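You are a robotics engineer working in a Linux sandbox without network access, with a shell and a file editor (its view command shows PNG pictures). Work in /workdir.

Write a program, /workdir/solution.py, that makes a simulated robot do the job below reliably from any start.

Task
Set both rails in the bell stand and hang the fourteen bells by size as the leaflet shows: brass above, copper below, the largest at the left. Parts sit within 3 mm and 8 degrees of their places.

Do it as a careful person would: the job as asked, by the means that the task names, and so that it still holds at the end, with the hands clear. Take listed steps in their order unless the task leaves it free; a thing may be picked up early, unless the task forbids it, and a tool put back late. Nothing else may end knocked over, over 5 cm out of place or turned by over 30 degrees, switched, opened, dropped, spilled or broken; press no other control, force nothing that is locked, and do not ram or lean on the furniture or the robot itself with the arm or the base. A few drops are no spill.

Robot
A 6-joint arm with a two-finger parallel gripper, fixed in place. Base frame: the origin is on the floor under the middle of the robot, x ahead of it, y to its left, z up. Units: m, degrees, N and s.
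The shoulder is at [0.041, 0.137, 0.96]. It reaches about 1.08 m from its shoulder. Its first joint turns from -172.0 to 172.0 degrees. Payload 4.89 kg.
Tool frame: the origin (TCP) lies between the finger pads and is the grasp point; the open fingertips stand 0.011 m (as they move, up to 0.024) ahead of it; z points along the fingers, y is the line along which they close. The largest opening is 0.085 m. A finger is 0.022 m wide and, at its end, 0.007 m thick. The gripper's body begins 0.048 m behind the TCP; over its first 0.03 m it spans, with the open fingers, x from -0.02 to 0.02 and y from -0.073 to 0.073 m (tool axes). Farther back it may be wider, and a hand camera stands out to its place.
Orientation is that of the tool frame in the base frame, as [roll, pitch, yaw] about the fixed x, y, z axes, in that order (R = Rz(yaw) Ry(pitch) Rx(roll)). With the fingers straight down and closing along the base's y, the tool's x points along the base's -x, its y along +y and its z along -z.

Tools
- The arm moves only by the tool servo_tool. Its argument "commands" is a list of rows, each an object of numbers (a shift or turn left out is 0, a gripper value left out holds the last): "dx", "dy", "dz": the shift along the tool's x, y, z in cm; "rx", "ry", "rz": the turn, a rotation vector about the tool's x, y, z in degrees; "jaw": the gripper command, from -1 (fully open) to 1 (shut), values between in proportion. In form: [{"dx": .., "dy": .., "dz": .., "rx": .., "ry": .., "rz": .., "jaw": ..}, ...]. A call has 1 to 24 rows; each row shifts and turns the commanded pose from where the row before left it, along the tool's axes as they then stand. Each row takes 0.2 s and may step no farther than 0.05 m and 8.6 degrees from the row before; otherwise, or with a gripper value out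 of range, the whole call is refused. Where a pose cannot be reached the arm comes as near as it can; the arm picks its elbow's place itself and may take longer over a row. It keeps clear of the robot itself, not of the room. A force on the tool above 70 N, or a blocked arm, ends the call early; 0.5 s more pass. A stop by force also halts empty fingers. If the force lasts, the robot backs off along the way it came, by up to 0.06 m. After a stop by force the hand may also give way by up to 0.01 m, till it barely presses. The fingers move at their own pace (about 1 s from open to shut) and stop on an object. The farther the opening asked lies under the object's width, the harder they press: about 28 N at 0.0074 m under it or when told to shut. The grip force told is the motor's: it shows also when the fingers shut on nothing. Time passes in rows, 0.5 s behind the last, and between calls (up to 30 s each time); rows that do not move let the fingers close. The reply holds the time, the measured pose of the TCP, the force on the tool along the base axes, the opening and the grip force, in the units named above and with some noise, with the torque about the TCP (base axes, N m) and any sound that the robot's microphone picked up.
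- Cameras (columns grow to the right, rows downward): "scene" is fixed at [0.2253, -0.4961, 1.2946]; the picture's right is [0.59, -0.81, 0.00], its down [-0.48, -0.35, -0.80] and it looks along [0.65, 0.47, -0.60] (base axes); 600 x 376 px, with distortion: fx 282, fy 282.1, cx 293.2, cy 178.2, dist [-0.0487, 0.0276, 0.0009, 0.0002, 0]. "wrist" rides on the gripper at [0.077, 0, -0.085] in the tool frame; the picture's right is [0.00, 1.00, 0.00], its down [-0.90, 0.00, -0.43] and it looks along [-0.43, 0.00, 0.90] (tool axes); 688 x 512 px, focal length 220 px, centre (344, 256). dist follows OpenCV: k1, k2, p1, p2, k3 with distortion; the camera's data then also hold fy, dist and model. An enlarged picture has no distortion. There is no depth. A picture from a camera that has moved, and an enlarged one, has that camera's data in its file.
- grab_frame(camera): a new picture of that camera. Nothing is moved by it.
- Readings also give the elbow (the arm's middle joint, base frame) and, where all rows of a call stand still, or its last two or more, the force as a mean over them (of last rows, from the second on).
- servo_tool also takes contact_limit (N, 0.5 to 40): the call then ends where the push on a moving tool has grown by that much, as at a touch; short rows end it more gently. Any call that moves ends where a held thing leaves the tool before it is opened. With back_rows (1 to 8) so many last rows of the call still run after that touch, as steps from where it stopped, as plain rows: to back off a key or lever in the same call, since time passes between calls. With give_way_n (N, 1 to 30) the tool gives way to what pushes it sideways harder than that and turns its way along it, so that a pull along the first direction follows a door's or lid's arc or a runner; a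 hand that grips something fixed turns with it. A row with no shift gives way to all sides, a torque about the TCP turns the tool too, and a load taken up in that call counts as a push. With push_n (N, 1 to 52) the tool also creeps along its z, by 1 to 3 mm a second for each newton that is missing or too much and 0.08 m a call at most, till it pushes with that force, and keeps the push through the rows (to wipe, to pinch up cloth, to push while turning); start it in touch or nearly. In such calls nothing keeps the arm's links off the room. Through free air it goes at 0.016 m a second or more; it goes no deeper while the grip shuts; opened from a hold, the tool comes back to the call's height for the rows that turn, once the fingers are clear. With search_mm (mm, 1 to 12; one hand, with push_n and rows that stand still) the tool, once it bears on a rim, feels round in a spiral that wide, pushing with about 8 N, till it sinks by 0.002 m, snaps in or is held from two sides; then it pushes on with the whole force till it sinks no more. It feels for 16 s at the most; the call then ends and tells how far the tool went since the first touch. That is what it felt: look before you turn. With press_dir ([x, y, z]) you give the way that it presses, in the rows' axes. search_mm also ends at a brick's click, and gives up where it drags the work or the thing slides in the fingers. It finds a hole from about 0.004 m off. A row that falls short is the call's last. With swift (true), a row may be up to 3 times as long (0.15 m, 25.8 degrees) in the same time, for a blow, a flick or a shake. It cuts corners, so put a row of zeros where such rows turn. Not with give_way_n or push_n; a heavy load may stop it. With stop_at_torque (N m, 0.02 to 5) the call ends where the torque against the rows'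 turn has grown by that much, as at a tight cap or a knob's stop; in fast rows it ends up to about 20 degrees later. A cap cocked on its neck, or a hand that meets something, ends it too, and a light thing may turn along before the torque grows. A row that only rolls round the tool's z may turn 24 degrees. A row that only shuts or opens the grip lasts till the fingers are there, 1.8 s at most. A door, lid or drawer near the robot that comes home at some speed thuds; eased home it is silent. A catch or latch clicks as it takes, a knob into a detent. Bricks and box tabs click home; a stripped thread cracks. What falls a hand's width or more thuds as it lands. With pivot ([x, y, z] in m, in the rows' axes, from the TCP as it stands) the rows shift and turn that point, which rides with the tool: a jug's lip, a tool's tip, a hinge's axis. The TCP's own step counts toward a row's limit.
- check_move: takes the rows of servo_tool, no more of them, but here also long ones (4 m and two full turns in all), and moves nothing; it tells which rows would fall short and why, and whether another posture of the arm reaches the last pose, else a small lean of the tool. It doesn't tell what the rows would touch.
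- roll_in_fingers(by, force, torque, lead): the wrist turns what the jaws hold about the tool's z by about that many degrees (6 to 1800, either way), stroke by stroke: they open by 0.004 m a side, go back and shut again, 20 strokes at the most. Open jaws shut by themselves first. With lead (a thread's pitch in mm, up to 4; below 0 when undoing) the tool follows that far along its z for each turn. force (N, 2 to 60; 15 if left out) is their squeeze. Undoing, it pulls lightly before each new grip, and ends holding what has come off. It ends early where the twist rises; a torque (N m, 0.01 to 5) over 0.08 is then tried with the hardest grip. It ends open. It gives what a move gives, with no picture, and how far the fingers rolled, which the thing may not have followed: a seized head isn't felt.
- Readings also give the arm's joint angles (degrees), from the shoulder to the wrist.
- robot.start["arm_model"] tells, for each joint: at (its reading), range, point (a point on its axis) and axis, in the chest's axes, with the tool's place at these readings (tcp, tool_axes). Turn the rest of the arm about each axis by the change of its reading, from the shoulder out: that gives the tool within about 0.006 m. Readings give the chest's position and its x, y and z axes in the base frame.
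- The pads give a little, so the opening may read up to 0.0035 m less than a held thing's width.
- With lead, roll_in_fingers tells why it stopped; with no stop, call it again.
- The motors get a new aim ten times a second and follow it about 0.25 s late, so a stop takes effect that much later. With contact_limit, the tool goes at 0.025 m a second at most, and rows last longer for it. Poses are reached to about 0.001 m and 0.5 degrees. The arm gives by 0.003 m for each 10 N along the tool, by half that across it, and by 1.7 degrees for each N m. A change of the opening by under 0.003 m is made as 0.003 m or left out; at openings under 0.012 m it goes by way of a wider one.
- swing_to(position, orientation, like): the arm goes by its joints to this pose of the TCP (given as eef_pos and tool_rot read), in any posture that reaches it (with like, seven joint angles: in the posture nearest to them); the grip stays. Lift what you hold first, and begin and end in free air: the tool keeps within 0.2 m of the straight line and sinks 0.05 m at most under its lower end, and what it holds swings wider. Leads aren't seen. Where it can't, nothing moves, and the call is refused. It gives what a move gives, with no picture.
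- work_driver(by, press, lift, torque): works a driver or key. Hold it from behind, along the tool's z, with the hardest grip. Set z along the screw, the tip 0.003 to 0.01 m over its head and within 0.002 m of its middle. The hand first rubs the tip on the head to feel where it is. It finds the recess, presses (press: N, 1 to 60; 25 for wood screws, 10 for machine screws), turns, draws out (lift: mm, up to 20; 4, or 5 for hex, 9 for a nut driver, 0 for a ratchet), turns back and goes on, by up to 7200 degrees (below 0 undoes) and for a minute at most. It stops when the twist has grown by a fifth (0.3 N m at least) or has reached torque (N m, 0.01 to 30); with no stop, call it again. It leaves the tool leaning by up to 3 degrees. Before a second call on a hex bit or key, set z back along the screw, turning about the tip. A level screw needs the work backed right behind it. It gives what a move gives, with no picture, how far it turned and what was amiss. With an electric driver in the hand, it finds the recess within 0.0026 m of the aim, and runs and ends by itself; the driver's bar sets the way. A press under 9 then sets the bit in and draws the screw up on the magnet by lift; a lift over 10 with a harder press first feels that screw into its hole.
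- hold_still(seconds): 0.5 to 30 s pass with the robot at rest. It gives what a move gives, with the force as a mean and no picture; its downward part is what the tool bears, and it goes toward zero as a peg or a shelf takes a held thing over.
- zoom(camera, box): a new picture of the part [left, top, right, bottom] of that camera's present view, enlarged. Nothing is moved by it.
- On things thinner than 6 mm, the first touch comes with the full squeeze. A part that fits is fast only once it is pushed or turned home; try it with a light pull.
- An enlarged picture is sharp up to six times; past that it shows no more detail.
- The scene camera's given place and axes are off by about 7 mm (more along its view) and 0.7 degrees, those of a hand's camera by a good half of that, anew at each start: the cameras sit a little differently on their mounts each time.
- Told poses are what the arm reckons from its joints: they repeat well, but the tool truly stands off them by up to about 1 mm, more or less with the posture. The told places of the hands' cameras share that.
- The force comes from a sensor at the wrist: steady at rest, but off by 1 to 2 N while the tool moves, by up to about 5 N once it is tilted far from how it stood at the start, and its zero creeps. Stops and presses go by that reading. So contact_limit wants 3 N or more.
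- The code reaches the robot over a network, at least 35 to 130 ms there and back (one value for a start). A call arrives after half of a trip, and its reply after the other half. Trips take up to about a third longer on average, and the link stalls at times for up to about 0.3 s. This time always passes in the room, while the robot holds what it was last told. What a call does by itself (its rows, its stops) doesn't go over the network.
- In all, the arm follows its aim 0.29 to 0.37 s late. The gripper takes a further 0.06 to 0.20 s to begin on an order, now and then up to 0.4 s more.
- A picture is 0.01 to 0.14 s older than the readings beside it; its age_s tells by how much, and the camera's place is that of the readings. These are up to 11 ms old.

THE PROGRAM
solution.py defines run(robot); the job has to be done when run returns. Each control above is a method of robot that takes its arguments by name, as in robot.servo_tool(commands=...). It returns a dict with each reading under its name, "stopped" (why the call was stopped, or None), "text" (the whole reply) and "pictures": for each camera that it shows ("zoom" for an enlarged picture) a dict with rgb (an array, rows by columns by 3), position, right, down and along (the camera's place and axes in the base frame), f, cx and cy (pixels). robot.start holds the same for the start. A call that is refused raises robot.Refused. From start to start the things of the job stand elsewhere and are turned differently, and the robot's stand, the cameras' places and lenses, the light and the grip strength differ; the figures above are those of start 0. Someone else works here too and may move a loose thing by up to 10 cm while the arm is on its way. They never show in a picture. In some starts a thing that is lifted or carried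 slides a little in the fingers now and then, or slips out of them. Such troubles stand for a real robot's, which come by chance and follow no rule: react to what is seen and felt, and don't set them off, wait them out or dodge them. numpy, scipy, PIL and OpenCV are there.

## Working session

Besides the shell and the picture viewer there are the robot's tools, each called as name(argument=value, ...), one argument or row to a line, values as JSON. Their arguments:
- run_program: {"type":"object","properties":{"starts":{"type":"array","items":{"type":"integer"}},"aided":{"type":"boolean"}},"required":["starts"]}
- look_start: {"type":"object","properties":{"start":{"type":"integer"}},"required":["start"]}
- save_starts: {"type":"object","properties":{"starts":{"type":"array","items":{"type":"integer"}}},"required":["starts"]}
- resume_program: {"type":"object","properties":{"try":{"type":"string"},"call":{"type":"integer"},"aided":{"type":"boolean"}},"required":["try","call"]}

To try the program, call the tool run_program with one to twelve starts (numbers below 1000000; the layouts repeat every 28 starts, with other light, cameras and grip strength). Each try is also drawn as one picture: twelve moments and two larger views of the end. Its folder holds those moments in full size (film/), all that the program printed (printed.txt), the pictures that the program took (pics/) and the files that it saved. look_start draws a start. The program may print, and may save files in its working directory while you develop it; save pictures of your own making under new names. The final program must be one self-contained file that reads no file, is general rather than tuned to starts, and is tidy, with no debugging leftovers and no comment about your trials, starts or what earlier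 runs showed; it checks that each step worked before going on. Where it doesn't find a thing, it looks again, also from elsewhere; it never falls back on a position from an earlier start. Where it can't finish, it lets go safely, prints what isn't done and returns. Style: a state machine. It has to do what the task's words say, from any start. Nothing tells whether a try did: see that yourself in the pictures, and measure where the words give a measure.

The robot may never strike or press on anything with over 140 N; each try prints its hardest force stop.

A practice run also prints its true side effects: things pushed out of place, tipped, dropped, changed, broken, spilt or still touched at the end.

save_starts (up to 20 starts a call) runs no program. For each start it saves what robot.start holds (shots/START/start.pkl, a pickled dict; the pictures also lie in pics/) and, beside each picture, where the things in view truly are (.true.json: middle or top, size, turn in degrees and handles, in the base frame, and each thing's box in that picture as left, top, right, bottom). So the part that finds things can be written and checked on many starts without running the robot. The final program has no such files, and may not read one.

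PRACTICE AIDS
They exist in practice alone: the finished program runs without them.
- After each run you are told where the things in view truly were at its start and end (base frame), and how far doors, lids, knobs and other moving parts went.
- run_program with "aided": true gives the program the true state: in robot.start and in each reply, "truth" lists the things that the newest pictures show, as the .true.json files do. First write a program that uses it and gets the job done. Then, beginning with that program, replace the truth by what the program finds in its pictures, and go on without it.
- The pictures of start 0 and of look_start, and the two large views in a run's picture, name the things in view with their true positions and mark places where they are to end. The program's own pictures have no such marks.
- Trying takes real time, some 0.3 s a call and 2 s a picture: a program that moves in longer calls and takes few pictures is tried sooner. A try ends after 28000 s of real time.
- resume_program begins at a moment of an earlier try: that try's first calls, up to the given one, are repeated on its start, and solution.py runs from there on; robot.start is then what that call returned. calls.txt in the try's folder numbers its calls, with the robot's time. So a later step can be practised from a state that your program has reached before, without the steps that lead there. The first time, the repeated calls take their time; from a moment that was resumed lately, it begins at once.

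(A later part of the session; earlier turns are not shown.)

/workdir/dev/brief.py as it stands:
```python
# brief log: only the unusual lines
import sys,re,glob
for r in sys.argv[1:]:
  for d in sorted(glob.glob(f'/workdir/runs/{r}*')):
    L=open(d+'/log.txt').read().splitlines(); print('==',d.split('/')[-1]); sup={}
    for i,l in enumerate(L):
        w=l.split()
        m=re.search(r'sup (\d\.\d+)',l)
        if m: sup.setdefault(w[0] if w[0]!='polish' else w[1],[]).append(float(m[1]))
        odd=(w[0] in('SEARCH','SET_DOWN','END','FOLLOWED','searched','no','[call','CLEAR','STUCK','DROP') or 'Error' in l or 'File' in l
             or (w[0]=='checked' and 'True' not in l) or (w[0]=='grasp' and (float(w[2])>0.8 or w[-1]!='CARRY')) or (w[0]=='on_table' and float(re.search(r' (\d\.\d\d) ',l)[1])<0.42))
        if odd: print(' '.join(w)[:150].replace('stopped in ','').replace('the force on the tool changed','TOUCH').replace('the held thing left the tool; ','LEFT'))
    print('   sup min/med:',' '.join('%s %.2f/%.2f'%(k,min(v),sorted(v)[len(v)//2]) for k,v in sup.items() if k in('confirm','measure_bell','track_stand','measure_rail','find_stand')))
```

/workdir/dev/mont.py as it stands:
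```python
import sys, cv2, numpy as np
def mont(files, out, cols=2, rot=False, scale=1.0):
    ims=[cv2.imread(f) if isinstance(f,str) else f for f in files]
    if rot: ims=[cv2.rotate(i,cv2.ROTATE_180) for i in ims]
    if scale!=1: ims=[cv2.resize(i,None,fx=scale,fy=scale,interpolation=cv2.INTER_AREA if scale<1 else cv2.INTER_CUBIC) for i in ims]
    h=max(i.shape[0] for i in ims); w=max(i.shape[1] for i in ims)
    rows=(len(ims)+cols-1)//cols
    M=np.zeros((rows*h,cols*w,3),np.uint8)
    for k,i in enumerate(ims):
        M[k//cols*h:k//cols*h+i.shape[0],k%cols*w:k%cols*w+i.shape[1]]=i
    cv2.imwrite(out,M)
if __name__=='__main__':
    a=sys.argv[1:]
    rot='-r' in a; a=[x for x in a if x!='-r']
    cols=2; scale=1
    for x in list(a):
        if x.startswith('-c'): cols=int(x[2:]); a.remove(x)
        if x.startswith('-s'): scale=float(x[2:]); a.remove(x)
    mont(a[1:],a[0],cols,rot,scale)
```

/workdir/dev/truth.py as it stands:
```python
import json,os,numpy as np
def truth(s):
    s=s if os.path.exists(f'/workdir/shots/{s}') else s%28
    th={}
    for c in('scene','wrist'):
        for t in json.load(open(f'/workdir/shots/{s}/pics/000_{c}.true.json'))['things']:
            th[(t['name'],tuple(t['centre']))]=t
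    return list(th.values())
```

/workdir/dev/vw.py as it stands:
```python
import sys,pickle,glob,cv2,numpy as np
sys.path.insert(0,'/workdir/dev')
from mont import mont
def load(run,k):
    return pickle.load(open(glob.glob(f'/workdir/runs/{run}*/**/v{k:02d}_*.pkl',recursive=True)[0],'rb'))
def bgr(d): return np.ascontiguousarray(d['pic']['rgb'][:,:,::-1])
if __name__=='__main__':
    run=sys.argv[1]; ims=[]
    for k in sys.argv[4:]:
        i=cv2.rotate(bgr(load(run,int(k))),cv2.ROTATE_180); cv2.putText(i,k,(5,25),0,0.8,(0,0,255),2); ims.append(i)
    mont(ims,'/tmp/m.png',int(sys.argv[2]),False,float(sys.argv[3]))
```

```bash
cd /workdir && grep -n -A14 "searched brass bell 7" runs/013_start3/log.txt | cut -c1-220; sed -n '400,416p' runs/013_start3/calls.txt | cut -c1-400; ls runs/013_start3; cat dev/lib.py
```

```text
231:    searched brass bell 7 (0.5822 0.1528 0.7529 | 93 74 -35)
232-PICK brass bell 7 call 404 t 810.2 real 998 cpu 142
233-    confirm 407 brass bell 7 sup 0.68 [-0.6 0.0 0.0 | -0.1 0.1 -0.4] ERR [-0.5  0.7  1.1] yaw -0 tilt 91/90
234-    grasp cost 4.2 final True w 20.9/21.2 (0.0050 0.0000 0.0048 | 0 -88 0) CARRY
235-CARRY brass bell 7 call 410 t 826.8 real 1013 cpu 142
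236-   [call 411 t 833.1 stopped in row 24: the force on the tool passed   [0.6077, -0.2207, 0.8265] [-2.6, 5.4, 6.0] 0.0209 ]
237-    track_stand 413 the stand sup 0.70 [-1.0 0.5 -0.4 | 0.0 0.0 -0.2] 
238-HANG brass bell 7 call 413 t 837.1 real 1025 cpu 143
239-    in_hand 414 brass bell 7 sup 0.74 [0.4 -0.2 0.7 | -1.0 -3.8 0.4] ERR [0.7 0.3 0.7] yaw -4 tilt 4/0
240-    in_hand 416 brass bell 7 sup 0.74 [0.0 -0.0 -0.2 | 0.1 -2.1 -0.3] ERR [0.9 0.5 0.9] yaw -5 tilt 2/3
241-RELEASE brass bell 7 call 417 t 843.8 real 1036 cpu 143
242-CHECK brass bell 7 call 419 t 847.1 real 1039 cpu 143
243-    polish measure_bell 423 brass bell 7 sup 0.68 (0.8219 -0.2197 0.9250 | -1 -2 7) ERR [0.3 0.2 0.6] yaw 1 tilt 2/2
244-    checked brass bell 7 (False, '[0.3 -0.3 0.3 | -0.8 -1.8 5.1]')
245-PICK brass bell 7 call 423 t 852.6 real 1044 cpu 143
400 805.3 s zoom
401 807.7 s servo_tool
402 807.9 s zoom
403 810.2 s servo_tool
404 810.4 s zoom
405 818.3 s servo_tool
406 819.6 s servo_tool
407 819.7 s zoom
408 822.5 s servo_tool
409 824.4 s servo_tool
410 826.8 s servo_tool
411 833.1 s servo_tool
412 837.1 s servo_tool
413 837.2 s grab_frame
414 837.4 s zoom
415 841.8 s servo_tool
416 841.9 s zoom
calls.txt
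film
film.png
log.txt
meta.pkl
pics
printed.txt
solution.py
import sys,glob,pickle,os,time; sys.path.insert(0,'/workdir/dev')
for _f in sorted(glob.glob('/workdir/src/[0-9]*.py')): exec(compile(open(_f).read(),_f,'exec'))
from vw import load
from mont import mont
from truth import truth
np.set_printoptions(suppress=True,linewidth=180,precision=4)
NOM=frame([0.0768,0,-0.0847],np.array([[0,1,0],[-0.9025,0,-0.4307],[-0.4307,0,0.9025]]).T)
def told(p): return frame(p['position'],Rotation.from_matrix(np.array([p[k] for k in('right','down','along')]).T).as_matrix())
def mk(d,he,dist=0.33):
    p=d['pic']; T=told(p); l=d['last']
    return Shot(p,T@nudged(np.eye(4),he),T@inverse(NOM),l['gripper_width'],dist)
def draw(shot,items,scale=1,rot=True):
    im=np.ascontiguousarray(shot.rgb[:,:,::-1])
    if scale!=1: im=cv2.resize(im,None,fx=scale,fy=scale,interpolation=cv2.INTER_CUBIC)
    for k,(o,pose) in enumerate(items):
        P=shot.outline(o,pose)[0]
        for u in (shot.project(P)[0]+.5)*scale-.5: cv2.circle(im,tuple(np.int32(np.round(u*16))),14,(0,255,0),-1,cv2.LINE_AA,4)
    return cv2.rotate(im,cv2.ROTATE_180) if rot else im
def true_bells(th):
    out=[]
    for t in th:
        if t['name'].endswith('bell'):
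            m=t['name'].split()[0]; r=int(round(((48 if m=='brass' else 47)-t['size'][0]*1000)/4)); b=BELLS[r+7*(m!='brass')]
            out.append((b,frame([*t['centre'][:2],t['foot_top_z'][0]+b.drop],turn(EZ,t['yaw']+90))))
    return out
def run_meta(run):
    d=run if os.path.isdir(run) else glob.glob(f'/workdir/runs/{run}')[0]
    m=_load_all(d+'/meta.pkl'); fs=[f for f in sorted(glob.glob(d+'/pics/*.png'),key=lambda f:int(os.path.basename(f).split('_')[0])) if not os.path.basename(f).startswith('000')]
    for x,f in zip(m,fs): x['file']=f
    return m
def with_rgb(x):
    x=dict(x); x['pic']=dict(x['pic'],rgb=cv2.imread(x['file'])[:,:,::-1].copy()); return x

def which(t):
    m=t['name'].split()[0]; r=int(round(((48 if m=='brass' else 47)-t['size'][0]*1000)/4)); return BELLS[r+7*(m!='brass')]

def _load_all(p):
    f=open(p,'rb'); o=[]
    while True:
        try: o.append(pickle.load(f))
        except EOFError: return o[0] if isinstance(o[0],list) else o
ALL=[STAND,LEAFLET,RAIL_TRAY,*BELL_TRAYS,*RAILS,*BELLS]
np.set_printoptions(legacy='1.25')
def poses_of(x): return {ALL[k]:v for k,v in x['poses'].items()}
def shot_of(x,dist=0.33):
    y=with_rgb(x); s=mk(y,x['he'],dist); s.rgb=y['pic']['rgb']; s.set_screens(poses_of(x)); return s
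```

```bash
cd /workdir && cat src/30_vision.py src/35_finding.py
```

```text
# ------------------------------------------------------------------ pictures

DIRECTIONS = 12


def sample(image, pixels):
    return cv2.remap(image, np.float32(pixels), None, cv2.INTER_LINEAR)


def colour_step(slope):
    """Size of a step in log colour; a change of hue counts more than one of light."""
    r, g, b = np.moveaxis(slope, -1, 0)
    return np.sqrt(((r + g + b) / 3) ** 2 + (r - g) ** 2 + ((r + g) / 2 - b) ** 2)


def edge_strength(gx, gy, nx, ny):
    """0 to 1: how plainly the slopes tell of an edge with that normal."""
    strength = np.maximum(colour_step(gx * nx + gy * ny) - colour_step(gx * ny - gy * nx), 0)
    return strength / (strength + 0.03)


class Shot:
    """A picture of the wrist camera, with the poses of camera and tool and the distance of its subject."""

    def __init__(self, picture, camera, tool, opening, distance):
        rgb = np.float32(picture["rgb"])
        self.f = float(picture["f"])
        self.centre = np.array([picture["cx"], picture["cy"]]) - 0.5
        self.size = np.array(rgb.shape[1::-1])
        self.camera, self.tool, self.distance = camera, tool, distance
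        self.pads = Pads(opening)
        self.log = np.log(cv2.GaussianBlur(rgb, (0, 0), 0.8) + 16)
        self.slopes = [cv2.Sobel(self.log, cv2.CV_32F, *order, scale=0.125) for order in ((1, 0), (0, 1))]
        self.spread = {}
        self.set_screens({})

    @property
    def eye(self):
        return self.camera[:3, 3]

    def set_screens(self, poses):
        """Tells which parts, besides the hand, may stand in the way."""
        self.screens, self.screens_for = {self.pads: self.tool, **poses}, {}

    def project(self, points):
        """Pixels and depths of points of the base frame."""
        local = (points - self.eye) @ self.camera[:3, :3]
        depth = np.maximum(local[..., 2], 1e-4)
        return self.centre + self.f * local[..., :2] / depth[..., None], depth

    def shows(self, points, part=None):
        """Which points are in the picture and not hidden by anything but the part itself."""
        if part not in self.screens_for:
            others = [(pose, other.solids) for other, pose in self.screens.items() if other is not part]
            self.screens_for[part] = Boxes(*others) if others else None
        pixels, _ = self.project(points)
        seen = ((pixels > 2) & (pixels < self.size - 3)).all(1)
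        if self.screens_for[part]:
            seen[seen] = ~self.screens_for[part].hide(self.eye, points[seen], 0.8 * MM)
        return seen

    def outline(self, part, pose):
        """The points of a part's outline that are in view, and the outline's normals there."""
        points, directions = part.outline(apply(inverse(pose), self.eye))
        points, directions = apply(pose, points), directions @ pose[:3, :3].T
        seen = self.shows(points, part)
        return points[seen], unit(np.cross(directions[seen], points[seen] - self.eye))

    def spread_edges(self, radius):
        """For each of a few directions, a map of the edges within so many pixels."""
        if radius not in self.spread:
            discs = [cv2.getStructuringElement(cv2.MORPH_ELLIPSE, (2 * r + 1,) * 2) for r in (radius // 2, radius)]
            maps = []
            for angle in np.float32(np.arange(DIRECTIONS) * np.pi / DIRECTIONS):
                edges = np.uint8(127 * edge_strength(*self.slopes, np.cos(angle), np.sin(angle)) ** 2)
                maps.append(np.pad(sum(cv2.dilate(edges, disc) for disc in discs)[1:-1, 1:-1], 1))
            self.spread[radius] = np.array(maps)
        return self.spread[radius]

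    def stands_out(self, points):
        """0 to 1: how much the colour at each point differs from that all around it."""
        shrink = min(self.distance / self.f / (2.5 * MM), 1)
        small = cv2.resize(self.log, None, fx=shrink, fy=shrink, interpolation=cv2.INTER_AREA)
        ground = cv2.medianBlur(np.uint8(45 * small), 37) / np.float32(45)
        contrast = np.minimum(colour_step(small - ground) / 0.5, 1)
        pixels = (self.project(points)[0] + 0.5) * shrink - 0.5
        return ndimage.map_coordinates(cv2.GaussianBlur(contrast, (0, 0), 1), pixels.T[::-1], order=1)


def scan(part, pose, shots, offsets, tolerance, most):
    """A rough score for a part at the pose, shifted by each of the offsets."""
    total, count = np.zeros(len(offsets)), 0
    for shot in shots:
        points, normals = shot.outline(part, pose)
        some = slice(None, None, len(points) // most + 1)
        axes = shot.camera[:3, :3]
        direction = np.int32(np.round(bearing((normals[some] @ axes).T) * DIRECTIONS / 180)) % DIRECTIONS
        x, y, z = np.float32((points[some] - shot.eye) @ axes).T[:, None] + np.float32(offsets @ axes).T[..., None]
        scale = shot.f / np.maximum(z, 0.01)
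        column, row = (np.int32(np.clip(side * scale + np.float32(centre + 0.5), 0, int(size) - 1))
                       for side, centre, size in zip((x, y), shot.centre, shot.size))
        radius = int(np.clip(round(tolerance * MM * shot.f / shot.distance), 1, 24))
        total += shot.spread_edges(radius)[direction, row, column].sum(1)
        count += len(direction)
    return total / 255 / max(count, most * len(shots) / 2)


def best_guesses(part, poses, shots, offsets, tolerance, most=60):
    """Each of the poses at its best offset, with its score; the best comes first."""
    guesses = []
    for pose in poses:
        scores = scan(part, pose, shots, offsets, tolerance, most)
        guesses.append((scores.max(), shifted(pose, offsets[scores.argmax()])))
    return sorted(guesses, key=lambda guess: -guess[0])


class EdgeSearch:
    """The edges that a picture holds on short lines across a part's outline."""

    def __init__(self, part, pose, shot, reach):
        self.points, self.normals = shot.outline(part, pose)
        self.count = len(self.points)
        if not self.count:
            return
        pixels, depth = shot.project(self.points)
        flat = (self.normals @ shot.camera[:3, :3])[:, :2]
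        self.pixel = depth / shot.f * np.linalg.norm(flat, axis=1)        # metres to a pixel
        flat = unit(flat)[:, None]
        span = int(np.clip(reach / np.median(self.pixel), 3, 60))
        steps = np.arange(-span - 1, span + 2)
        slopes = [sample(slope, pixels[:, None] + steps[:, None] * flat) for slope in shot.slopes]
        strength = edge_strength(*slopes, np.float32(flat[..., :1]), np.float32(flat[..., 1:]))
        before, here, after = strength[:, :-2], strength[:, 1:-1], strength[:, 2:]
        peaks = np.where((here > before) & (here >= after), here, 0)
        exact = steps[1:-1] + 0.5 * np.clip((after - before) / np.maximum(2 * here - before - after, 1e-6), -1, 1)
        best = np.argsort(-peaks, axis=1)[:, :6]
        self.strength = np.take_along_axis(peaks, best, 1)
        self.offsets = np.take_along_axis(exact, best, 1) * self.pixel[:, None]

    def levers(self, origin):
        """How each outline point moves across the outline as its part is nudged."""
        return np.c_[self.normals, np.cross(self.points - origin, self.normals)]

    def pull(self, moved, blur):
        """Offset of the likeliest edge for each point, and how well it fits (0 to 1)."""
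        blur = np.maximum(blur, 0.8 * self.pixel)[:, None]
        fit = self.strength * np.exp(-0.5 * np.minimum(((self.offsets - moved[:, None]) / blur) ** 2, 50))
        best = (fit * self.strength ** np.clip(blur / self.pixel[:, None] - 1, 0, 2)).argmax(1)[:, None]
        return np.take_along_axis(self.offsets, best, 1)[:, 0], np.take_along_axis(fit, best, 1)[:, 0]


def settle(searches, levers, off_prior, freedom, reach):
    """The step of the unknowns that lays the outlines on the edges."""
    step = np.zeros(len(freedom))
    for blur in reach * np.array([0.6, 0.45, 0.3, 0.2]):
        matrix, vector = np.diag(freedom ** -2.0), -off_prior / freedom ** 2
        for search, lever in zip(searches, levers):
            offsets, fit = search.pull(lever @ step, blur)
            weights = fit ** 2 / (4 * (blur ** 2 + search.pixel ** 2))
            matrix = matrix + lever.T @ (lever * weights[:, None])
            vector = vector + lever.T @ (weights * offsets)
        step = np.linalg.solve(matrix, vector)
    return step


@dataclass
class Fit:
    """A part's pose with its support: 0 to 1, how well the pictures bear it out."""

    pose: np.ndarray
    support: float


def align(part, pose, shots, freedom, reaches=(5, 3, 1.5), prior=None, slack=0.25):
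    """Fits a part's pose to the edges of the pictures.

    The camera's place is a little off in each picture, so each may shift by itself (slack, mm).
    """
    prior = pose if prior is None else prior
    slips = np.zeros((len(shots), 3))
    freedom = np.r_[freedom, np.full(slips.size, slack * MM)]

    def searches_within(reach):
        searches = [EdgeSearch(part, shifted(pose, slip), shot, reach) for shot, slip in zip(shots, slips)]
        return {index: search for index, search in enumerate(searches) if search.count}

    for reach in np.array(reaches) * MM:
        searches = searches_within(reach)
        levers = [np.c_[search.levers(pose[:3, 3]), np.kron(np.eye(len(shots))[index], search.normals)]
                  for index, search in searches.items()]
        step = settle(searches.values(), levers, np.r_[difference(pose, prior), slips.ravel()], freedom, reach)
        pose, slips = nudged(pose, step[:6]), slips + step[6:].reshape(-1, 3)
    fits = [search.pull(np.zeros(search.count), 0.5 * MM)[1] for search in searches_within(1.5 * MM).values()]
    return Fit(pose, sum(fit.sum() for fit in fits) / max(sum(map(len, fits)), 30 * len(shots)))


def best_fit(fits):
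    return max(fits, key=lambda fit: fit.support)


def calibrate(stand, shots, pad_shot):
    """Fits the stand's pose together with the way the camera sits on its mount.

    The shots are corrected in place. Returns the stand's pose and the correction.
    """
    prior, correction = stand, np.eye(4)
    freedom = np.r_[leeway(20, (0.02, 0.02, 5)), leeway(4, 0.6)]
    for reach in np.array([12, 9, 6, 6, 4, 3, 2, 1.5]) * MM:
        sights = [(1, shot, EdgeSearch(STAND, stand, shot, reach)) for shot in shots]
        if reach < 7 * MM:
            sights.append((0, pad_shot, EdgeSearch(pad_shot.pads, pad_shot.tool, pad_shot, reach / 2)))
        searches, levers = [], []
        for on_stand, shot, search in sights:
            if search.count:
                on_camera = search.levers(shot.eye).reshape(-1, 2, 3) @ shot.camera[:3, :3]
                levers.append(np.c_[on_stand * search.levers(stand[:3, 3]), -on_camera.reshape(-1, 6)])
                searches.append(search)
        off_prior = np.r_[difference(stand, prior), difference(correction, np.eye(4))]
        step = settle(searches, levers, off_prior, freedom, reach)
        stand, change = nudged(stand, step[:6]), nudged(np.eye(4), step[6:])
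        correction = correction @ change
        for shot in (*shots, pad_shot):
            shot.camera = shot.camera @ change
    return stand, correction


# ------------------------------------------------------------------ finding things

SURE, LIKELY = 0.44, 0.34       # supports from which a fit is believed, or is worth a closer look
CLOSE = 0.48                    # the same as SURE, for pictures from near by
LEVEL = leeway((8, 8, 1), (0.2, 0.2, 5))
UPRIGHT = leeway(8, (1, 1, 30))
FREE = leeway(8, 25)


def polish(part, pose, shots, freedom):
    """Aligns a part, and tries the nearby poses that look much the same."""
    best = align(part, pose, shots, freedom)
    for _ in range(3):
        other = best_fit(align(part, best.pose @ change, shots, freedom, (3, 2, 1.5), prior=pose)
                         for change in part.look_alikes)
        best, gain = best_fit([best, other]), other.support - best.support
        if gain < 0.015:
            break
    return best


def find_on_table(part, middle, half, shots):
    """The best fit of a part that stands roughly square to the robot, within half (mm) of the middle."""
    cells = around((*((np.array(half) - 1) // 60 * 60), 0), 120)
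    poses = [frame(middle + cell, turn(EZ, yaw)) for cell in cells for yaw in range(-20, 21, 2)]
    fits = []
    for _, rough in best_guesses(part, poses, shots, around((60, 60, 0), 6), 7, 150)[:3]:
        poses = [rough @ frame(axes=turn(EZ, yaw)) for yaw in np.arange(-3, 3.1, 0.75)]
        _, pose = best_guesses(part, poses, shots, around((14, 14, 0), 2), 3, 150)[0]
        fits.append(align(part, pose, shots, LEVEL))
    return best_fit(fits)


def find_rails(middle, shots, yaws, slopes, rolls, height):
    """Fits for the rails that lie across the middle pose's x axis, the best first."""
    rail, guesses, fits = Rail(), [], []
    for x in np.arange(-150, 151, 20) * MM:
        poses = [middle @ frame(x * EX, turn(EZ, yaw) @ turn(EX, slope)) for yaw in yaws for slope in slopes]
        offsets = grid((-9, 9), (0, 0), (7, height), 3) @ middle[:3, :3].T
        for _, bar in best_guesses(rail.bare, poses, shots, offsets, 3)[:2]:
            poses = [bar @ frame(axes=turn(EY, roll)) for roll in rolls]
            guesses.append(best_guesses(rail, poses, shots, around((6, 120, 6), 3) @ bar[:3, :3].T, 2.5, 100)[0])
    for _, pose in sorted(guesses, key=lambda guess: -guess[0])[:10]:
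        if not any(same_bar(pose, fit.pose) for fit in fits):
            fit = polish(rail, pose, shots, FREE)
            if fit.support > SURE and not any(same_bar(fit.pose, other.pose) for other in fits):
                fits.append(fit)
    return sorted(fits, key=lambda fit: -fit.support)


def same_bar(pose, other):
    x, _, z = apply(inverse(other), pose[:3, 3])
    return np.hypot(x, z) < 13 * MM and abs(pose[:3, 1] @ other[:3, 1]) > 0.995


def blobs(shots, middle, half):
    """Places on the table round the middle where something stands out in all pictures, the plainest first."""
    step = 4
    points = middle + grid((-half, half), (-half, half), (8, 56), step)
    votes, voters = np.zeros(len(points)), np.zeros(len(points))
    for shot in shots:
        seen = np.concatenate([shot.shows(some) for some in np.array_split(points, 100)])
        votes += seen * np.log(shot.stands_out(points) + 0.02)
        voters += seen
    side = 2 * half // step + 1
    solid = np.where(voters > 1, np.exp(2 * votes / np.maximum(voters, 1)), 0).reshape(side, side, -1)
    solid = ndimage.gaussian_filter(solid, 7 / step, mode="constant").ravel()
    points, places = points[np.argsort(-solid)[:(solid > 0.12).sum()]], []
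    while len(points):
        places.append(points[0])
        points = points[np.hypot(*(points - points[0]).T[:2]) > 18 * MM]
    return places


def attitudes(bell, fallen):
    """Ways in which a bell may stand, or lie when it has fallen."""
    if not fallen:
        return [turn(EZ, yaw) for yaw in range(0, 180, 45 if bell.metal == "brass" else 20)]
    return [turn(EZ, heading) @ turn(EY, tilt) @ turn(EZ, roll)
            for tilt, step in ((0, 200), (25, 60), (50, 30), (77, 24), (102, 18), (130, 30))
            for heading in range(0, 360, step) for roll in range(0, 180, 45)]


def bells_at(spot, bells, shots, fallen):
    """Fits for those of the bells that might be at the spot."""
    guesses, fits = [], {}
    for bell in bells:
        poses = [frame(spot - axes @ bell.middle, axes) for axes in attitudes(bell, fallen)]
        best = best_guesses(bell, poses, shots, around(12, 3), 2.5)[:6 if fallen else 1]
        guesses += [(score, pose, bell) for score, pose in best]
    least = max(0.42, 0.8 * max(score for score, _, _ in guesses))
    for score, pose, bell in guesses:
        if score > least:
            fit = align(bell, pose, shots, FREE if fallen else UPRIGHT, (5, 4, 3, 1.5))
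            fits[bell] = best_fit([fit, fits.get(bell, fit)])
    return fits
```

```bash
cd /workdir && python dev/brief.py 013_start24 | grep -v "^SEARCH\|^DROP" | tail -42; grep -n "copper bell 6" runs/013_start24/log.txt | cut -c1-200 | head -30
```

```text
grasp cost 4.5 final False w 59.2/58.6 (-0.0142 0.0280 -0.0043 | 0 -80 0) CARRY
SET_DOWN a rail call 108 t 230.7 real 318 cpu 72
[call 113 t 237.2 row 11: TOUCH [0.7172, 0.0267, 0.7873] [-1.8, 0.9, -0.9] 0.0592 ]
searched a rail (0.7405 -0.0000 0.7691 | 0 0 3)
grasp cost 3.0 final True w 59.2/58.6 (-0.0226 0.0280 -0.0142 | 0 -20 0) CARRY
[call 165 t 332.1 row 8: LEFT[0.7337, 0.3289, 0.8436] [-0.2, 0.7, -1.1] 0.0 ]
grasp cost 0.0 final True w 20.9/21.2 (-0.0037 0.0000 -0.0088 | 0 -22 180) CHOOSE
searched brass bell 2 (0.7368 0.3235 0.7981 | 1 0 -65)
searched brass bell 2 (0.8549 0.1217 0.7658 | 107 0 -121)
grasp cost 2.5 final False w 46.1/44.4 (-0.0000 -0.0057 -0.0570 | 0 -45 -90) CARRY
SET_DOWN brass bell 2 call 207 t 414.6 real 544 cpu 100
[call 212 t 423.6 row 10: TOUCH [0.7469, 0.0254, 0.7695] [-0.9, 1.4, -0.3] 0.0461 ]
[call 245 t 482.1 row 15: LEFT[0.7595, 0.2849, 0.874] [-0.9, 1.4, -1.0] 0.0 ]
searched brass bell 3 (0.7028 0.3579 0.7514 | 135 66 -48)
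grasp cost 2.7 final False w 41.5/40.2 (0.0067 -0.0018 -0.0515 | 0 -60 -15) CARRY
SET_DOWN brass bell 3 call 266 t 525.4 real 674 cpu 114
searched brass bell 5 (0.7863 -0.0173 0.7895 | -0 12 179)
searched brass bell 7 (0.6646 0.3874 0.7474 | 163 -47 -153)
grasp cost 3.2 final False w 24.1/24.2 (-0.0044 0.0000 -0.0406 | 0 -60 180) CARRY
SET_DOWN brass bell 7 call 392 t 769.3 real 992 cpu 152
searched copper bell 2 (0.7796 -0.0597 0.7575 | 101 1 161)
grasp cost 2.7 final False w 30.4/29.8 (-0.0000 -0.0069 -0.0534 | 0 -60 -90) CARRY
SET_DOWN copper bell 2 call 470 t 910.5 real 1163 cpu 165
searched copper bell 4 (0.8687 -0.0351 0.7619 | 9 76 -15)
grasp cost 2.8 final False w 34.5/34.5 (0.0077 0.0000 -0.0439 | 0 -75 0) CARRY
SET_DOWN copper bell 4 call 545 t 1041.5 real 1325 cpu 178
grasp cost 2.5 final True w 21.5/21.2 (0.0000 -0.0018 -0.0068 | -15 0 0) CARRY
searched copper bell 6 (0.9918 0.1682 0.7712 | 3 22 -178)
STUCK PICK there is no way to grasp copper bell 6
searched copper bell 6 (1.0002 0.1185 0.7697 | -173 74 43)
STUCK PICK there is no way to grasp copper bell 6
STUCK SEARCH there is no place to look from
searched copper bell 7 (0.8714 -0.1448 0.7589 | -57 63 6)
grasp cost 2.6 final True w 21.2/21.2 (0.0068 0.0000 0.0034 | 0 -77 0) CARRY
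SET_DOWN copper bell 7 call 663 t 1342.7 real 1724 cpu 313
[call 668 t 1349.4 row 11: TOUCH [0.7536, -0.024, 0.7938] [-0.8, 0.8, -0.9] 0.0209 ]
STUCK SEARCH there is no place to look from
STUCK SEARCH there is no place to look from
STUCK SEARCH there is no place to look from
STUCK SEARCH there is no place to look from
END ['copper bell 6'] calls 783 real 2265 cpu 558
   sup min/med: find_stand 0.70/0.70 confirm 0.65/0.73 track_stand 0.65/0.69 measure_rail 0.69/0.70 measure_bell 0.59/0.70
166:    refresh 253 copper bell 6 sup 0.43 [0.3 0.1 0.1 | 1.4 -0.5 -0.4] ERR [220.6 711.6   1.6] yaw 73 tilt 1/0
242:    refresh 379 copper bell 6 sup 0.06 [0.1 0.1 -0.1 | -0.0 0.1 -0.0] ERR [220.3 711.3   1.3] yaw 73 tilt 0/0
328:    polish identify 539 copper bell 6 sup 0.47 (0.8688 -0.0348 0.7636 | -59 77 -83) ERR [151.6 389.1  -6.8] yaw 49 tilt 83/0
338:    polish identify 558 copper bell 6 sup 0.43 (0.7535 -0.0251 0.7891 | -6 -3 2) ERR [ 48.1 392.6   7.8] yaw 75 tilt 7/0
363:SEARCH copper bell 6 call 594 t 1120.3 real 1421 cpu 181
364:    polish note_fallen_bell 600 copper bell 6 sup 0.44 (0.9958 0.1707 0.7767 | 59 41 -167) ERR [296.2 580.4   2.9] yaw 39 tilt 67/0
365:    polish identify 606 copper bell 6 sup 0.48 (0.9918 0.1682 0.7712 | 3 22 -178) ERR [290.5 586.7  -9.2] yaw 75 tilt 23/0
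366:    searched copper bell 6 (0.9918 0.1682 0.7712 | 3 22 -178)
367:PICK copper bell 6 call 606 t 1154.9 real 1475 cpu 205
368:    STUCK PICK there is no way to grasp copper bell 6
369:SEARCH copper bell 6 call 606 t 1154.9 real 1477 cpu 207
370:    polish note_fallen_bell 612 copper bell 6 sup 0.49 (1.0496 0.1562 0.7712 | 75 -3 132) ERR [334.6 567.4  -1. ] yaw 35 tilt 75/0
371:    polish identify 616 copper bell 6 sup 0.50 (1.0002 0.1185 0.7697 | -173 74 43) ERR [303.8 544.4   4.1] yaw -70 tilt 106/0
372:    searched copper bell 6 (1.0002 0.1185 0.7697 | -173 74 43)
373:PICK copper bell 6 call 616 t 1190.6 real 1525 cpu 227
374:    STUCK PICK there is no way to grasp copper bell 6
375:SEARCH copper bell 6 call 616 t 1190.6 real 1526 cpu 228
376:    polish note_fallen_bell 622 copper bell 6 sup 0.44 (0.9948 0.0916 0.7857 | 11 43 -174) ERR [297.1 509.1   7.8] yaw 72 tilt 44/0
377:    polish identify 628 copper bell 6 sup 0.38 (0.9974 0.1109 0.7796 | 44 42 -170) ERR [298.8 522.6   4. ] yaw 51 tilt 58/0
378:    polish note_fallen_bell 628 copper bell 6 sup 0.48 (1.0383 -0.0094 0.8075 | 18 19 43) ERR [326.9 409.8  27.5] yaw -69 tilt 26/0
379:    polish identify 634 copper bell 6 sup 0.37 (1.0432 -0.0111 0.8001 | 146 -50 7) ERR [328.6 413.7  37.7] yaw 54 tilt 122/0
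380:    polish note_fallen_bell 634 copper bell 6 sup 0.49 (0.9068 0.0947 0.7986 | 5 7 5) ERR [199.3 514.7  17.4] yaw 79 tilt 9/0
381:    polish identify 636 copper bell 6 sup 0.65 (0.9021 0.1119 0.7911 | 43 -38 -140) ERR [197.1 520.9  15. ] yaw -37 tilt 55/0
382:    polish note_fallen_bell 636 copper bell 6 sup 0.51 (1.1239 0.0633 0.7387 | 103 44 165) ERR [413.  471.2 -28.3] yaw -49 tilt 99/0
391:    polish identify 657 copper bell 6 sup 0.48 (0.8712 -0.1450 0.7590 | -56 58 10) ERR [161.3 262.9 -13.5] yaw -44 tilt 73/0
402:    polish identify 676 copper bell 6 sup 0.56 (0.7536 -0.0241 0.7760 | -0 -2 -180) ERR [ 47.1 395.   -5.3] yaw 74 tilt 2/0
416:SEARCH copper bell 6 call 694 t 1389.2 real 1771 cpu 316
417:    polish note_fallen_bell 700 copper bell 6 sup 0.48 (0.9938 0.0954 0.7871 | 12 42 -175) ERR [296.1 512.7   9.2] yaw 71 tilt 44/0
418:    polish identify 706 copper bell 6 sup 0.31 (0.9989 0.0894 0.7787 | 21 44 -173) ERR [301.3 505.1   1.4] yaw 66 tilt 48/0
419:    polish note_fallen_bell 706 copper bell 6 sup 0.44 (1.0371 0.0077 0.7856 | -72 87 -71) ERR [318.8 426.3  16.4] yaw 76 tilt 89/0
```

```bash
cd /workdir && grep -n -B1 -A3 "brass bell 1" runs/013_start13/log.txt | cut -c1-180 | head -70
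```

```text
21-    found a bell tray (0.6349 0.4022 0.7408 | -0 0 -4) 
22:    found brass bell 1 (0.6236 0.4383 0.8030 | -0 -1 94) ERR [-1.3  1.5  1.3] yaw -1 tilt 1/0
23-    found brass bell 2 (0.5397 0.3656 0.7999 | 0 0 -4) ERR [-1.4  0.7  1.1] yaw 0 tilt 0/0
24-    found brass bell 3 (0.7531 0.4238 0.7953 | -0 -1 38) ERR [-0.7  0.9  0.3] yaw -0 tilt 1/0
25-    found brass bell 4 (0.6236 0.3451 0.7921 | -0 -0 -4) ERR [-1.3  1.1  1.1] yaw -0 tilt 0/0
--
67-    checked a rail (True, '[0.3 0.1 0.1 | -0.0 -1.9 0.0]')
68:PICK brass bell 1 call 93 t 178.2 real 234 cpu 42
69:    confirm 96 brass bell 1 sup 0.70 [0.0 0.4 -0.0 | 0.2 0.3 0.9] ERR [-1.4  2.   1.3] yaw -0 tilt 1/0
70-    grasp cost 0.0 final True w 20.9/21.2 (-0.0037 0.0000 -0.0088 | 0 -22 180) CARRY
71:CARRY brass bell 1 call 99 t 191.6 real 247 cpu 42
72:    DROP brass bell 1 [-264.  212.  128.]
73-   [call 101 t 197.2 None thud, thud [0.4831, 0.2428, 0.871] [1.1, 0.0, -0.6] 0.0255 ]
74:SEARCH brass bell 1 call 102 t 198.9 real 254 cpu 42
75-    refresh 108 brass bell 2 sup 0.60 [0.5 -0.0 -0.8 | 0.1 1.4 -0.1] ERR [-1.4  0.7  0.2] yaw 0 tilt 2/0
76:    polish note_fallen_bell 108 brass bell 1 sup 0.61 (0.5403 0.3657 0.7986 | 1 3 -4) ERR [178.3 225.1 742.9] yaw 9 tilt 3/0
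77:    polish identify 114 brass bell 1 sup 0.74 (0.5398 0.3656 0.7995 | -0 0 -4) ERR [178.6 224.5 743.8] yaw 9 tilt 1/0
78:    polish note_fallen_bell 114 brass bell 1 sup 0.11 (0.6232 0.0741 0.7351 | 125 -31 -26) ERR [264.3 -47.2 713.3] yaw -49 tilt 119/0
79:    polish note_fallen_bell 114 brass bell 1 sup 0.32 (0.6435 0.2251 0.7902 | -0 53 -180) ERR [300.6  84.3 743.3] yaw 13 tilt 53/0
80:    polish note_fallen_bell 114 brass bell 1 sup 0.40 (0.6686 0.3457 0.8184 | 8 39 -149) ERR [321.3 209.4 767.9] yaw 39 tilt 40/0
81:    polish note_fallen_bell 114 brass bell 1 sup 0.37 (0.5421 0.3682 0.7805 | 5 15 44) ERR [175.4 224.6 725.6] yaw 55 tilt 16/0
82-    refresh 120 brass bell 4 sup 0.60 [0.1 0.1 -0.2 | -0.0 1.5 -0.5] ERR [-1.7  1.1  0.9] yaw -1 tilt 1/0
83:    polish note_fallen_bell 120 brass bell 1 sup 0.56 (0.6784 0.3725 0.7868 | 15 7 72) ERR [311.2 230.8 731.9] yaw 84 tilt 16/0
84:    polish identify 126 brass bell 1 sup 0.67 (0.6790 0.3728 0.7869 | -5 -1 -111) ERR [316.  232.1 731.2] yaw 82 tilt 5/0
85:    polish note_fallen_bell 126 brass bell 1 sup 0.39 (0.7099 0.3113 0.8007 | 29 -9 -42) ERR [358.8 176.3 748.1] yaw -24 tilt 30/0
86:    polish note_fallen_bell 126 brass bell 1 sup 0.52 (0.7535 0.4243 0.7937 | 73 -1 -142) ERR [405.9 266.2 754. ] yaw 56 tilt 73/0
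87:    polish identify 132 brass bell 1 sup 0.33 (0.7531 0.4240 0.7950 | 78 0 -142) ERR [405.8 265.5 757.3] yaw 51 tilt 78/0
88:    polish note_fallen_bell 132 brass bell 1 sup 0.37 (0.7334 0.3426 0.7842 | 55 -1 174) ERR [370.4 183.1 738.1] yaw 8 tilt 55/0
89:    polish note_fallen_bell 132 brass bell 1 sup 0.37 (0.6768 0.0595 0.7521 | 87 -13 -23) ERR [325.1 -60.8 718. ] yaw 66 tilt 87/0
90-    refresh 138 brass bell 2 sup 0.58 [0.1 0.3 -0.3 | 0.1 -0.9 1.3] ERR [-1.   1.   0.8] yaw 1 tilt 1/0
91-    refresh 138 brass bell 3 sup 0.58 [0.3 0.1 -0.9 | -1.2 1.1 0.1] ERR [-0.7  0.6 -0.5] yaw -0 tilt 1/0
92-    refresh 138 brass bell 4 sup 0.59 [0.1 0.0 -0.9 | -1.4 0.8 0.2] ERR [-1.4  0.6  0.2] yaw 0 tilt 2/0
--
95-    refresh 138 brass bell 7 sup 0.65 [0.1 0.5 -0.5 | -1.2 -0.5 -0.1] ERR [-1.7  1.1  0.9] yaw -1 tilt 2/0
96:    polish note_fallen_bell 138 brass bell 1 sup 0.43 (0.5370 0.4667 0.7803 | 31 6 27) ERR [168.9 335.1 727.9] yaw 36 tilt 31/0
97:    polish identify 144 brass bell 1 sup 0.65 (0.5394 0.4630 0.7794 | 12 1 21) ERR [176.3 326.5 724.2] yaw 33 tilt 13/0
98:    polish note_fallen_bell 144 brass bell 1 sup 0.41 (0.7345 0.3327 0.7858 | 4 26 161) ERR [382.3 186.8 732.4] yaw -8 tilt 26/0
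99:    polish identify 150 brass bell 1 sup 0.52 (0.7343 0.3432 0.7806 | 25 15 173) ERR [377.3 192.  727.7] yaw -0 tilt 29/0
100:    searched brass bell 1 (0.7343 0.3432 0.7806 | 25 15 173)
101:PICK brass bell 1 call 150 t 420.1 real 711 cpu 271
102:    confirm 154 brass bell 1 sup 0.42 [-1.4 0.5 0.1 | -0.0 -0.0 -0.2] ERR [375.9 192.5 727.8] yaw -1 tilt 29/0
103-    grasp cost 0.0 final True w 20.9/21.2 (-0.0037 0.0000 -0.0088 | 0 -22 180) CHOOSE
104:SEARCH brass bell 1 call 154 t 431.3 real 721 cpu 271
105-    refresh 161 brass bell 3 sup 0.55 [0.5 0.3 -0.8 | -1.6 0.9 0.0] ERR [-0.5  0.7 -0.4] yaw -0 tilt 1/0
106-    refresh 161 brass bell 4 sup 0.62 [-0.1 0.1 -0.3 | -0.5 -0.8 0.9] ERR [-1.2  1.   0.8] yaw 1 tilt 1/0
107-    refresh 161 brass bell 5 sup 0.61 [0.2 0.0 -0.3 | -1.2 -0.1 -0.9] ERR [-1.3  0.2  0.6] yaw -1 tilt 1/0
108-    refresh 161 brass bell 6 sup 0.58 [0.0 0.0 -0.0 | -0.5 1.0 -0.8] ERR [-1.4  0.9  0.4] yaw -0 tilt 1/0
109:    polish note_fallen_bell 161 brass bell 1 sup 0.34 (0.7339 0.3471 0.7785 | 35 29 173) ERR [380.1 191.9 729.3] yaw -13 tilt 44/0
110:    polish note_fallen_bell 161 brass bell 1 sup 0.41 (0.7603 0.4334 0.7749 | 37 -34 30) ERR [401.2 309.4 726.9] yaw 66 tilt 49/0
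111:    polish identify 167 brass bell 1 sup 0.37 (0.7583 0.4354 0.7713 | 1 19 -129) ERR [402.3 300.  716.8] yaw 64 tilt 19/0
112:    polish note_fallen_bell 167 brass bell 1 sup 0.39 (0.6087 0.1976 0.7429 | 99 -8 16) ERR [240.9  78.  713.4] yaw -11 tilt 99/0
113:    polish note_fallen_bell 167 brass bell 1 sup 0.50 (0.6787 0.3725 0.7876 | 5 -1 -112) ERR [319.5 230.3 732. ] yaw 81 tilt 5/0
114:    polish identify 173 brass bell 1 sup 0.69 (0.6788 0.3728 0.7871 | 7 -1 68) ERR [315.2 233.2 731.5] yaw 81 tilt 8/0
115:    polish note_fallen_bell 173 brass bell 1 sup 0.36 (0.9108 0.3259 0.8023 | 42 -27 126) ERR [533.  181.9 754.2] yaw -18 tilt 49/0
116-    refresh 179 brass bell 2 sup 0.57 [-0.0 0.1 -0.3 | -0.7 -1.1 1.0] ERR [-1.   0.5  0.8] yaw 1 tilt 1/0
117-    refresh 179 brass bell 3 sup 0.55 [0.3 0.1 -0.9 | -0.7 -0.1 0.1] ERR [-0.4  0.8 -0.6] yaw -0 tilt 1/0
118-    refresh 179 brass bell 4 sup 0.56 [-0.0 -0.0 -0.7 | 1.3 -0.6 -0.2] ERR [-1.2  1.4  0.4] yaw -0 tilt 2/0
--
121-    refresh 179 brass bell 7 sup 0.61 [-0.0 0.5 -0.9 | -0.6 -0.3 -0.1] ERR [-1.9  1.2  0.4] yaw -1 tilt 1/0
122:    polish note_fallen_bell 179 brass bell 1 sup 0.55 (0.7532 0.4239 0.7945 | 8 3 -143) ERR [395.1 280.9 739. ] yaw 50 tilt 9/0
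123:    polish identify 185 brass bell 1 sup 0.72 (0.7532 0.4239 0.7952 | -3 -1 -142) ERR [391.3 283.6 739.4] yaw 51 tilt 3/0
124:    polish note_fallen_bell 185 brass bell 1 sup 0.51 (0.7546 0.2476 0.7501 | 91 -1 -109) ERR [415.1  99.3 717.6] yaw 58 tilt 91/0
125:    polish identify 189 brass bell 1 sup 0.71 (0.7581 0.2468 0.7498 | 87 7 -110) ERR [418.5  98.3 715.4] yaw 18 tilt 87/0
126:    searched brass bell 1 (0.7581 0.2468 0.7498 | 87 7 -110)
127:PICK brass bell 1 call 189 t 594.0 real 997 cpu 400
128:    STUCK PICK there is no way to grasp brass bell 1
129:SEARCH brass bell 1 call 189 t 594.0 real 998 cpu 401
130-    refresh 195 brass bell 6 sup 0.55 [0.1 0.4 0.6 | -2.1 -0.2 -0.3] ERR [-1.1  0.9  1. ] yaw 0 tilt 2/0
131:    polish note_fallen_bell 195 brass bell 1 sup 0.39 (0.9214 0.2063 0.8190 | -10 50 -5) ERR [543.1  62.6 771.4] yaw 16 tilt 50/0
132:    polish note_fallen_bell 195 brass bell 1 sup 0.44 (0.7527 0.4198 0.7982 | -1 -2 36) ERR [392.7 278.9 742.5] yaw 49 tilt 3/0
```

```bash
cd /workdir && tail -22 runs/013_start2/log.txt | cut -c1-170; echo; grep -n "DROP\|STUCK\|searched\|the stand (\|rail tray" runs/013_start9/log.txt | cut -c1-150 | head -14; grep -n "DROP\|the stand (\|rail tray" runs/013_start2/log.txt | cut -c1-150; sed -n 1,32p runs/013_start24/log.txt | cut -c1-150; ls runs/013_start2/film
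```

```text
    STUCK PICK there is no way to grasp a rail
SEARCH a rail call 119 t 238.1 real 375 cpu 108
    refresh 125 a rail sup 0.67 [-0.2 -0.1 -0.2 | 0.1 0.2 0.0] ERR [ 0.6 -1.3  1.6] yaw -0 tilt 0/0
    polish find_rails 125 a rail sup 0.75 (0.5853 -0.0897 0.7707 | 0 -0 2) ERR [ 0.8 -1.2  1.6] yaw -0 tilt 0/0
    polish find_rails 125 a rail sup 0.48 (0.6741 -0.0871 0.7498 | -0 -12 1) ERR [-49.1  -1.4 -10.9] yaw -0 tilt 12/165
    polish find_rails 125 a rail sup 0.38 (0.5917 -0.0883 0.7631 | 1 9 5) ERR [ 7.5 -0.7 -3.1] yaw 2 tilt 9/0
    polish find_rails 125 a rail sup 0.74 (0.5851 -0.0898 0.7698 | 0 1 2) ERR [ 0.6 -1.3  1.3] yaw -0 tilt 2/0
    polish find_rails 125 a rail sup 0.74 (0.5851 -0.0897 0.7703 | 0 1 2) ERR [ 0.6 -1.2  1.5] yaw -0 tilt 1/0
    polish find_rails 125 a rail sup 0.56 (0.5846 -0.0894 0.7695 | 0 3 3) ERR [ 0.1 -1.2  1.3] yaw 1 tilt 3/0
    searched a rail (0.6741 -0.0871 0.7498 | -0 -12 1)
PICK a rail call 125 t 248.9 real 395 cpu 114
    STUCK PICK there is no way to grasp a rail
SEARCH a rail call 125 t 248.9 real 395 cpu 115
    refresh 131 a rail sup 0.68 [-0.1 -0.1 -0.2 | 0.1 0.1 -0.0] ERR [ 0.7 -1.3  1.5] yaw -0 tilt 0/0
    polish find_rails 131 a rail sup 0.76 (0.5853 -0.0897 0.7705 | 0 -0 2) ERR [ 0.8 -1.3  1.5] yaw -0 tilt 0/0
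    polish find_rails 131 a rail sup 0.46 (0.6739 -0.0802 0.7499 | -0 -12 1) ERR [-49.2   5.5 -10.7] yaw -0 tilt 12/165
    polish find_rails 131 a rail sup 0.76 (0.5852 -0.0897 0.7702 | 0 1 2) ERR [ 0.7 -1.3  1.4] yaw -0 tilt 1/0
    searched a rail (0.6739 -0.0802 0.7499 | -0 -12 1)
PICK a rail call 131 t 261.7 real 412 cpu 120
    STUCK PICK there is no way to grasp a rail
REVIEW a rail call 131 t 261.7 real 412 cpu 120
END ['the rail for the copper bells', 'the rail for the brass bells', 'brass bell 1', 'brass bell 2', 'brass bell 3', 'brass bell 4', 'brass bell 5', 'brass bell 6', 'bra

9:    on_table the rail tray 0.43 (0.5983 -0.0583 0.7395 | -0 0 2)
14:    found the stand (0.7898 -0.0546 0.7404 | -0 0 -2) 
31:    found the rail tray (0.5983 -0.0583 0.7395 | -0 0 2) 
60:    DROP a rail [ 51.  30. 250.]
63:    searched a rail (0.8541 -0.0455 0.7517 | -2 -11 -3)
65:    STUCK PICK there is no way to grasp a rail
72:    searched a rail (0.7311 -0.0368 0.7502 | 81 -87 -84)
74:    STUCK PICK there is no way to grasp a rail
80:    searched a rail (0.6571 0.0020 0.7390 | -180 -79 -178)
82:    STUCK PICK there is no way to grasp a rail
85:    searched a rail (0.6589 -0.0081 0.7377 | 0 -24 2)
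87:    STUCK PICK there is no way to grasp a rail
90:    searched a rail (0.6603 -0.0560 0.7381 | 0 -24 2)
92:    STUCK PICK there is no way to grasp a rail
8:    on_table the rail tray 0.47 (0.5980 -0.0893 0.7413 | -0 -0 2)
13:    found the stand (0.7918 -0.1005 0.7413 | -0 -0 -4) 
31:    found the rail tray (0.5980 -0.0893 0.7413 | -0 -0 2) 
38:    DROP a rail [-116.   30.  150.]
SURVEY None call 0 t 0.0 real 0 cpu 1
    on_table the stand 0.63 (0.9437 -0.0150 0.7407 | -0 -0 3)
    on_table the stand 0.53 (0.9419 -0.0144 0.7426 | 0 -0 3)
    find_stand 16 the stand sup 0.70 [-0.1 -0.1 0.1 | -0.1 0.0 -0.0] 
    on_table the leaflet 0.76 (1.0720 0.3403 0.7401 | -0 0 -3)
    on_table a bell tray 0.70 (0.8208 -0.3699 0.7403 | 0 -0 0)
    on_table a bell tray 0.69 (0.8249 0.3469 0.7403 | -0 0 -1)
    on_table the rail tray 0.47 (0.7335 0.0001 0.7403 | 0 -0 1)
    polish find_rails 38 a rail sup 0.73 (0.7209 0.0003 0.7693 | 0 0 1) ERR [1.4 0.1 0.3] yaw -0 tilt 0/0
    polish find_rails 38 a rail sup 0.73 (0.7809 0.0009 0.7693 | 0 -0 1) ERR [ 1.4 -0.3  0.2] yaw -0 tilt 0/0
    polish find_rails 38 a rail sup 0.73 (0.7809 0.0009 0.7692 | 0 -0 1) ERR [ 1.4 -0.3  0.2] yaw -0 tilt 0/0
    polish find_rails 38 a rail sup 0.73 (0.7809 0.0009 0.7692 | 0 -0 1) ERR [ 1.4 -0.3  0.2] yaw -0 tilt 0/0
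    found the stand (0.9417 -0.0093 0.7403 | 0 -0 3) 
    found the leaflet (1.0720 0.3403 0.7401 | -0 0 -3) 
    found a bell tray (0.8208 -0.3699 0.7403 | 0 -0 0) 
    found copper bell 1 (0.9233 -0.4222 0.8005 | 0 0 1) ERR [ 0.2 -1.2 -0.3] yaw 1 tilt 0/0
    found copper bell 3 (0.8126 -0.3075 0.7926 | -0 0 -0) ERR [ 0.6 -0.5 -0.4] yaw -0 tilt 0/0
    found copper bell 4 (0.8560 -0.3427 0.7883 | -0 -0 166) ERR [ 1.  -0.6 -0.8] yaw 0 tilt 0/0
    found copper bell 2 (0.7279 -0.3227 0.7964 | -0 -1 0) ERR [ 1.1 -0.8 -0.5] yaw 0 tilt 1/0
    found copper bell 5 (0.9340 -0.3239 0.7849 | -0 0 65) ERR [ 1.  -1.1 -0.3] yaw -1 tilt 1/0
    found copper bell 7 (0.7615 -0.4510 0.7774 | 0 -0 98) 
    found a bell tray (0.8249 0.3469 0.7403 | -0 0 -1) 
    found brass bell 1 (0.8420 0.4173 0.8029 | -0 -1 45) ERR [ 1.2 -0.6  1.2] yaw 1 tilt 1/0
    found brass bell 2 (0.7367 0.3233 0.7988 | -0 -0 116) ERR [ 0.8 -0.6 -0. ] yaw 1 tilt 0/0
    found brass bell 4 (0.8327 0.2807 0.7919 | 0 -1 34) ERR [ 0.8 -1.2  0.8] yaw 0 tilt 1/0
    found brass bell 5 (0.9059 0.3477 0.7877 | 0 0 156) ERR [ 0.9 -1.3  0.6] yaw 1 tilt 0/0
    found brass bell 6 (0.9259 0.2923 0.7837 | 0 -0 -1) ERR [ 1.  -0.7  0.4] yaw -0 tilt 0/0
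    found brass bell 3 (1.0172 0.3503 0.7891 | 0 -1 -6) ERR [ 0.5 -0.6  0.1] yaw -2 tilt 1/0
    found the rail tray (0.7335 0.0001 0.7403 | 0 -0 1) 
    found a rail (0.7209 0.0003 0.7693 | 0 0 1) ERR [1.4 0.1 0.3] yaw -0 tilt 0/0
    found a rail (0.7809 0.0009 0.7693 | 0 -0 1) ERR [ 1.4 -0.3  0.2] yaw -0 tilt 0/0
PICK a rail call 38 t 72.9 real 135 cpu 33
00_0s.png
01_13s.png
02_33s.png
03_68s.png
04_88s.png
05_100s.png
06_137s.png
07_159s.png
08_183s.png
09_208s.png
10_247s.png
11_269s.png
```

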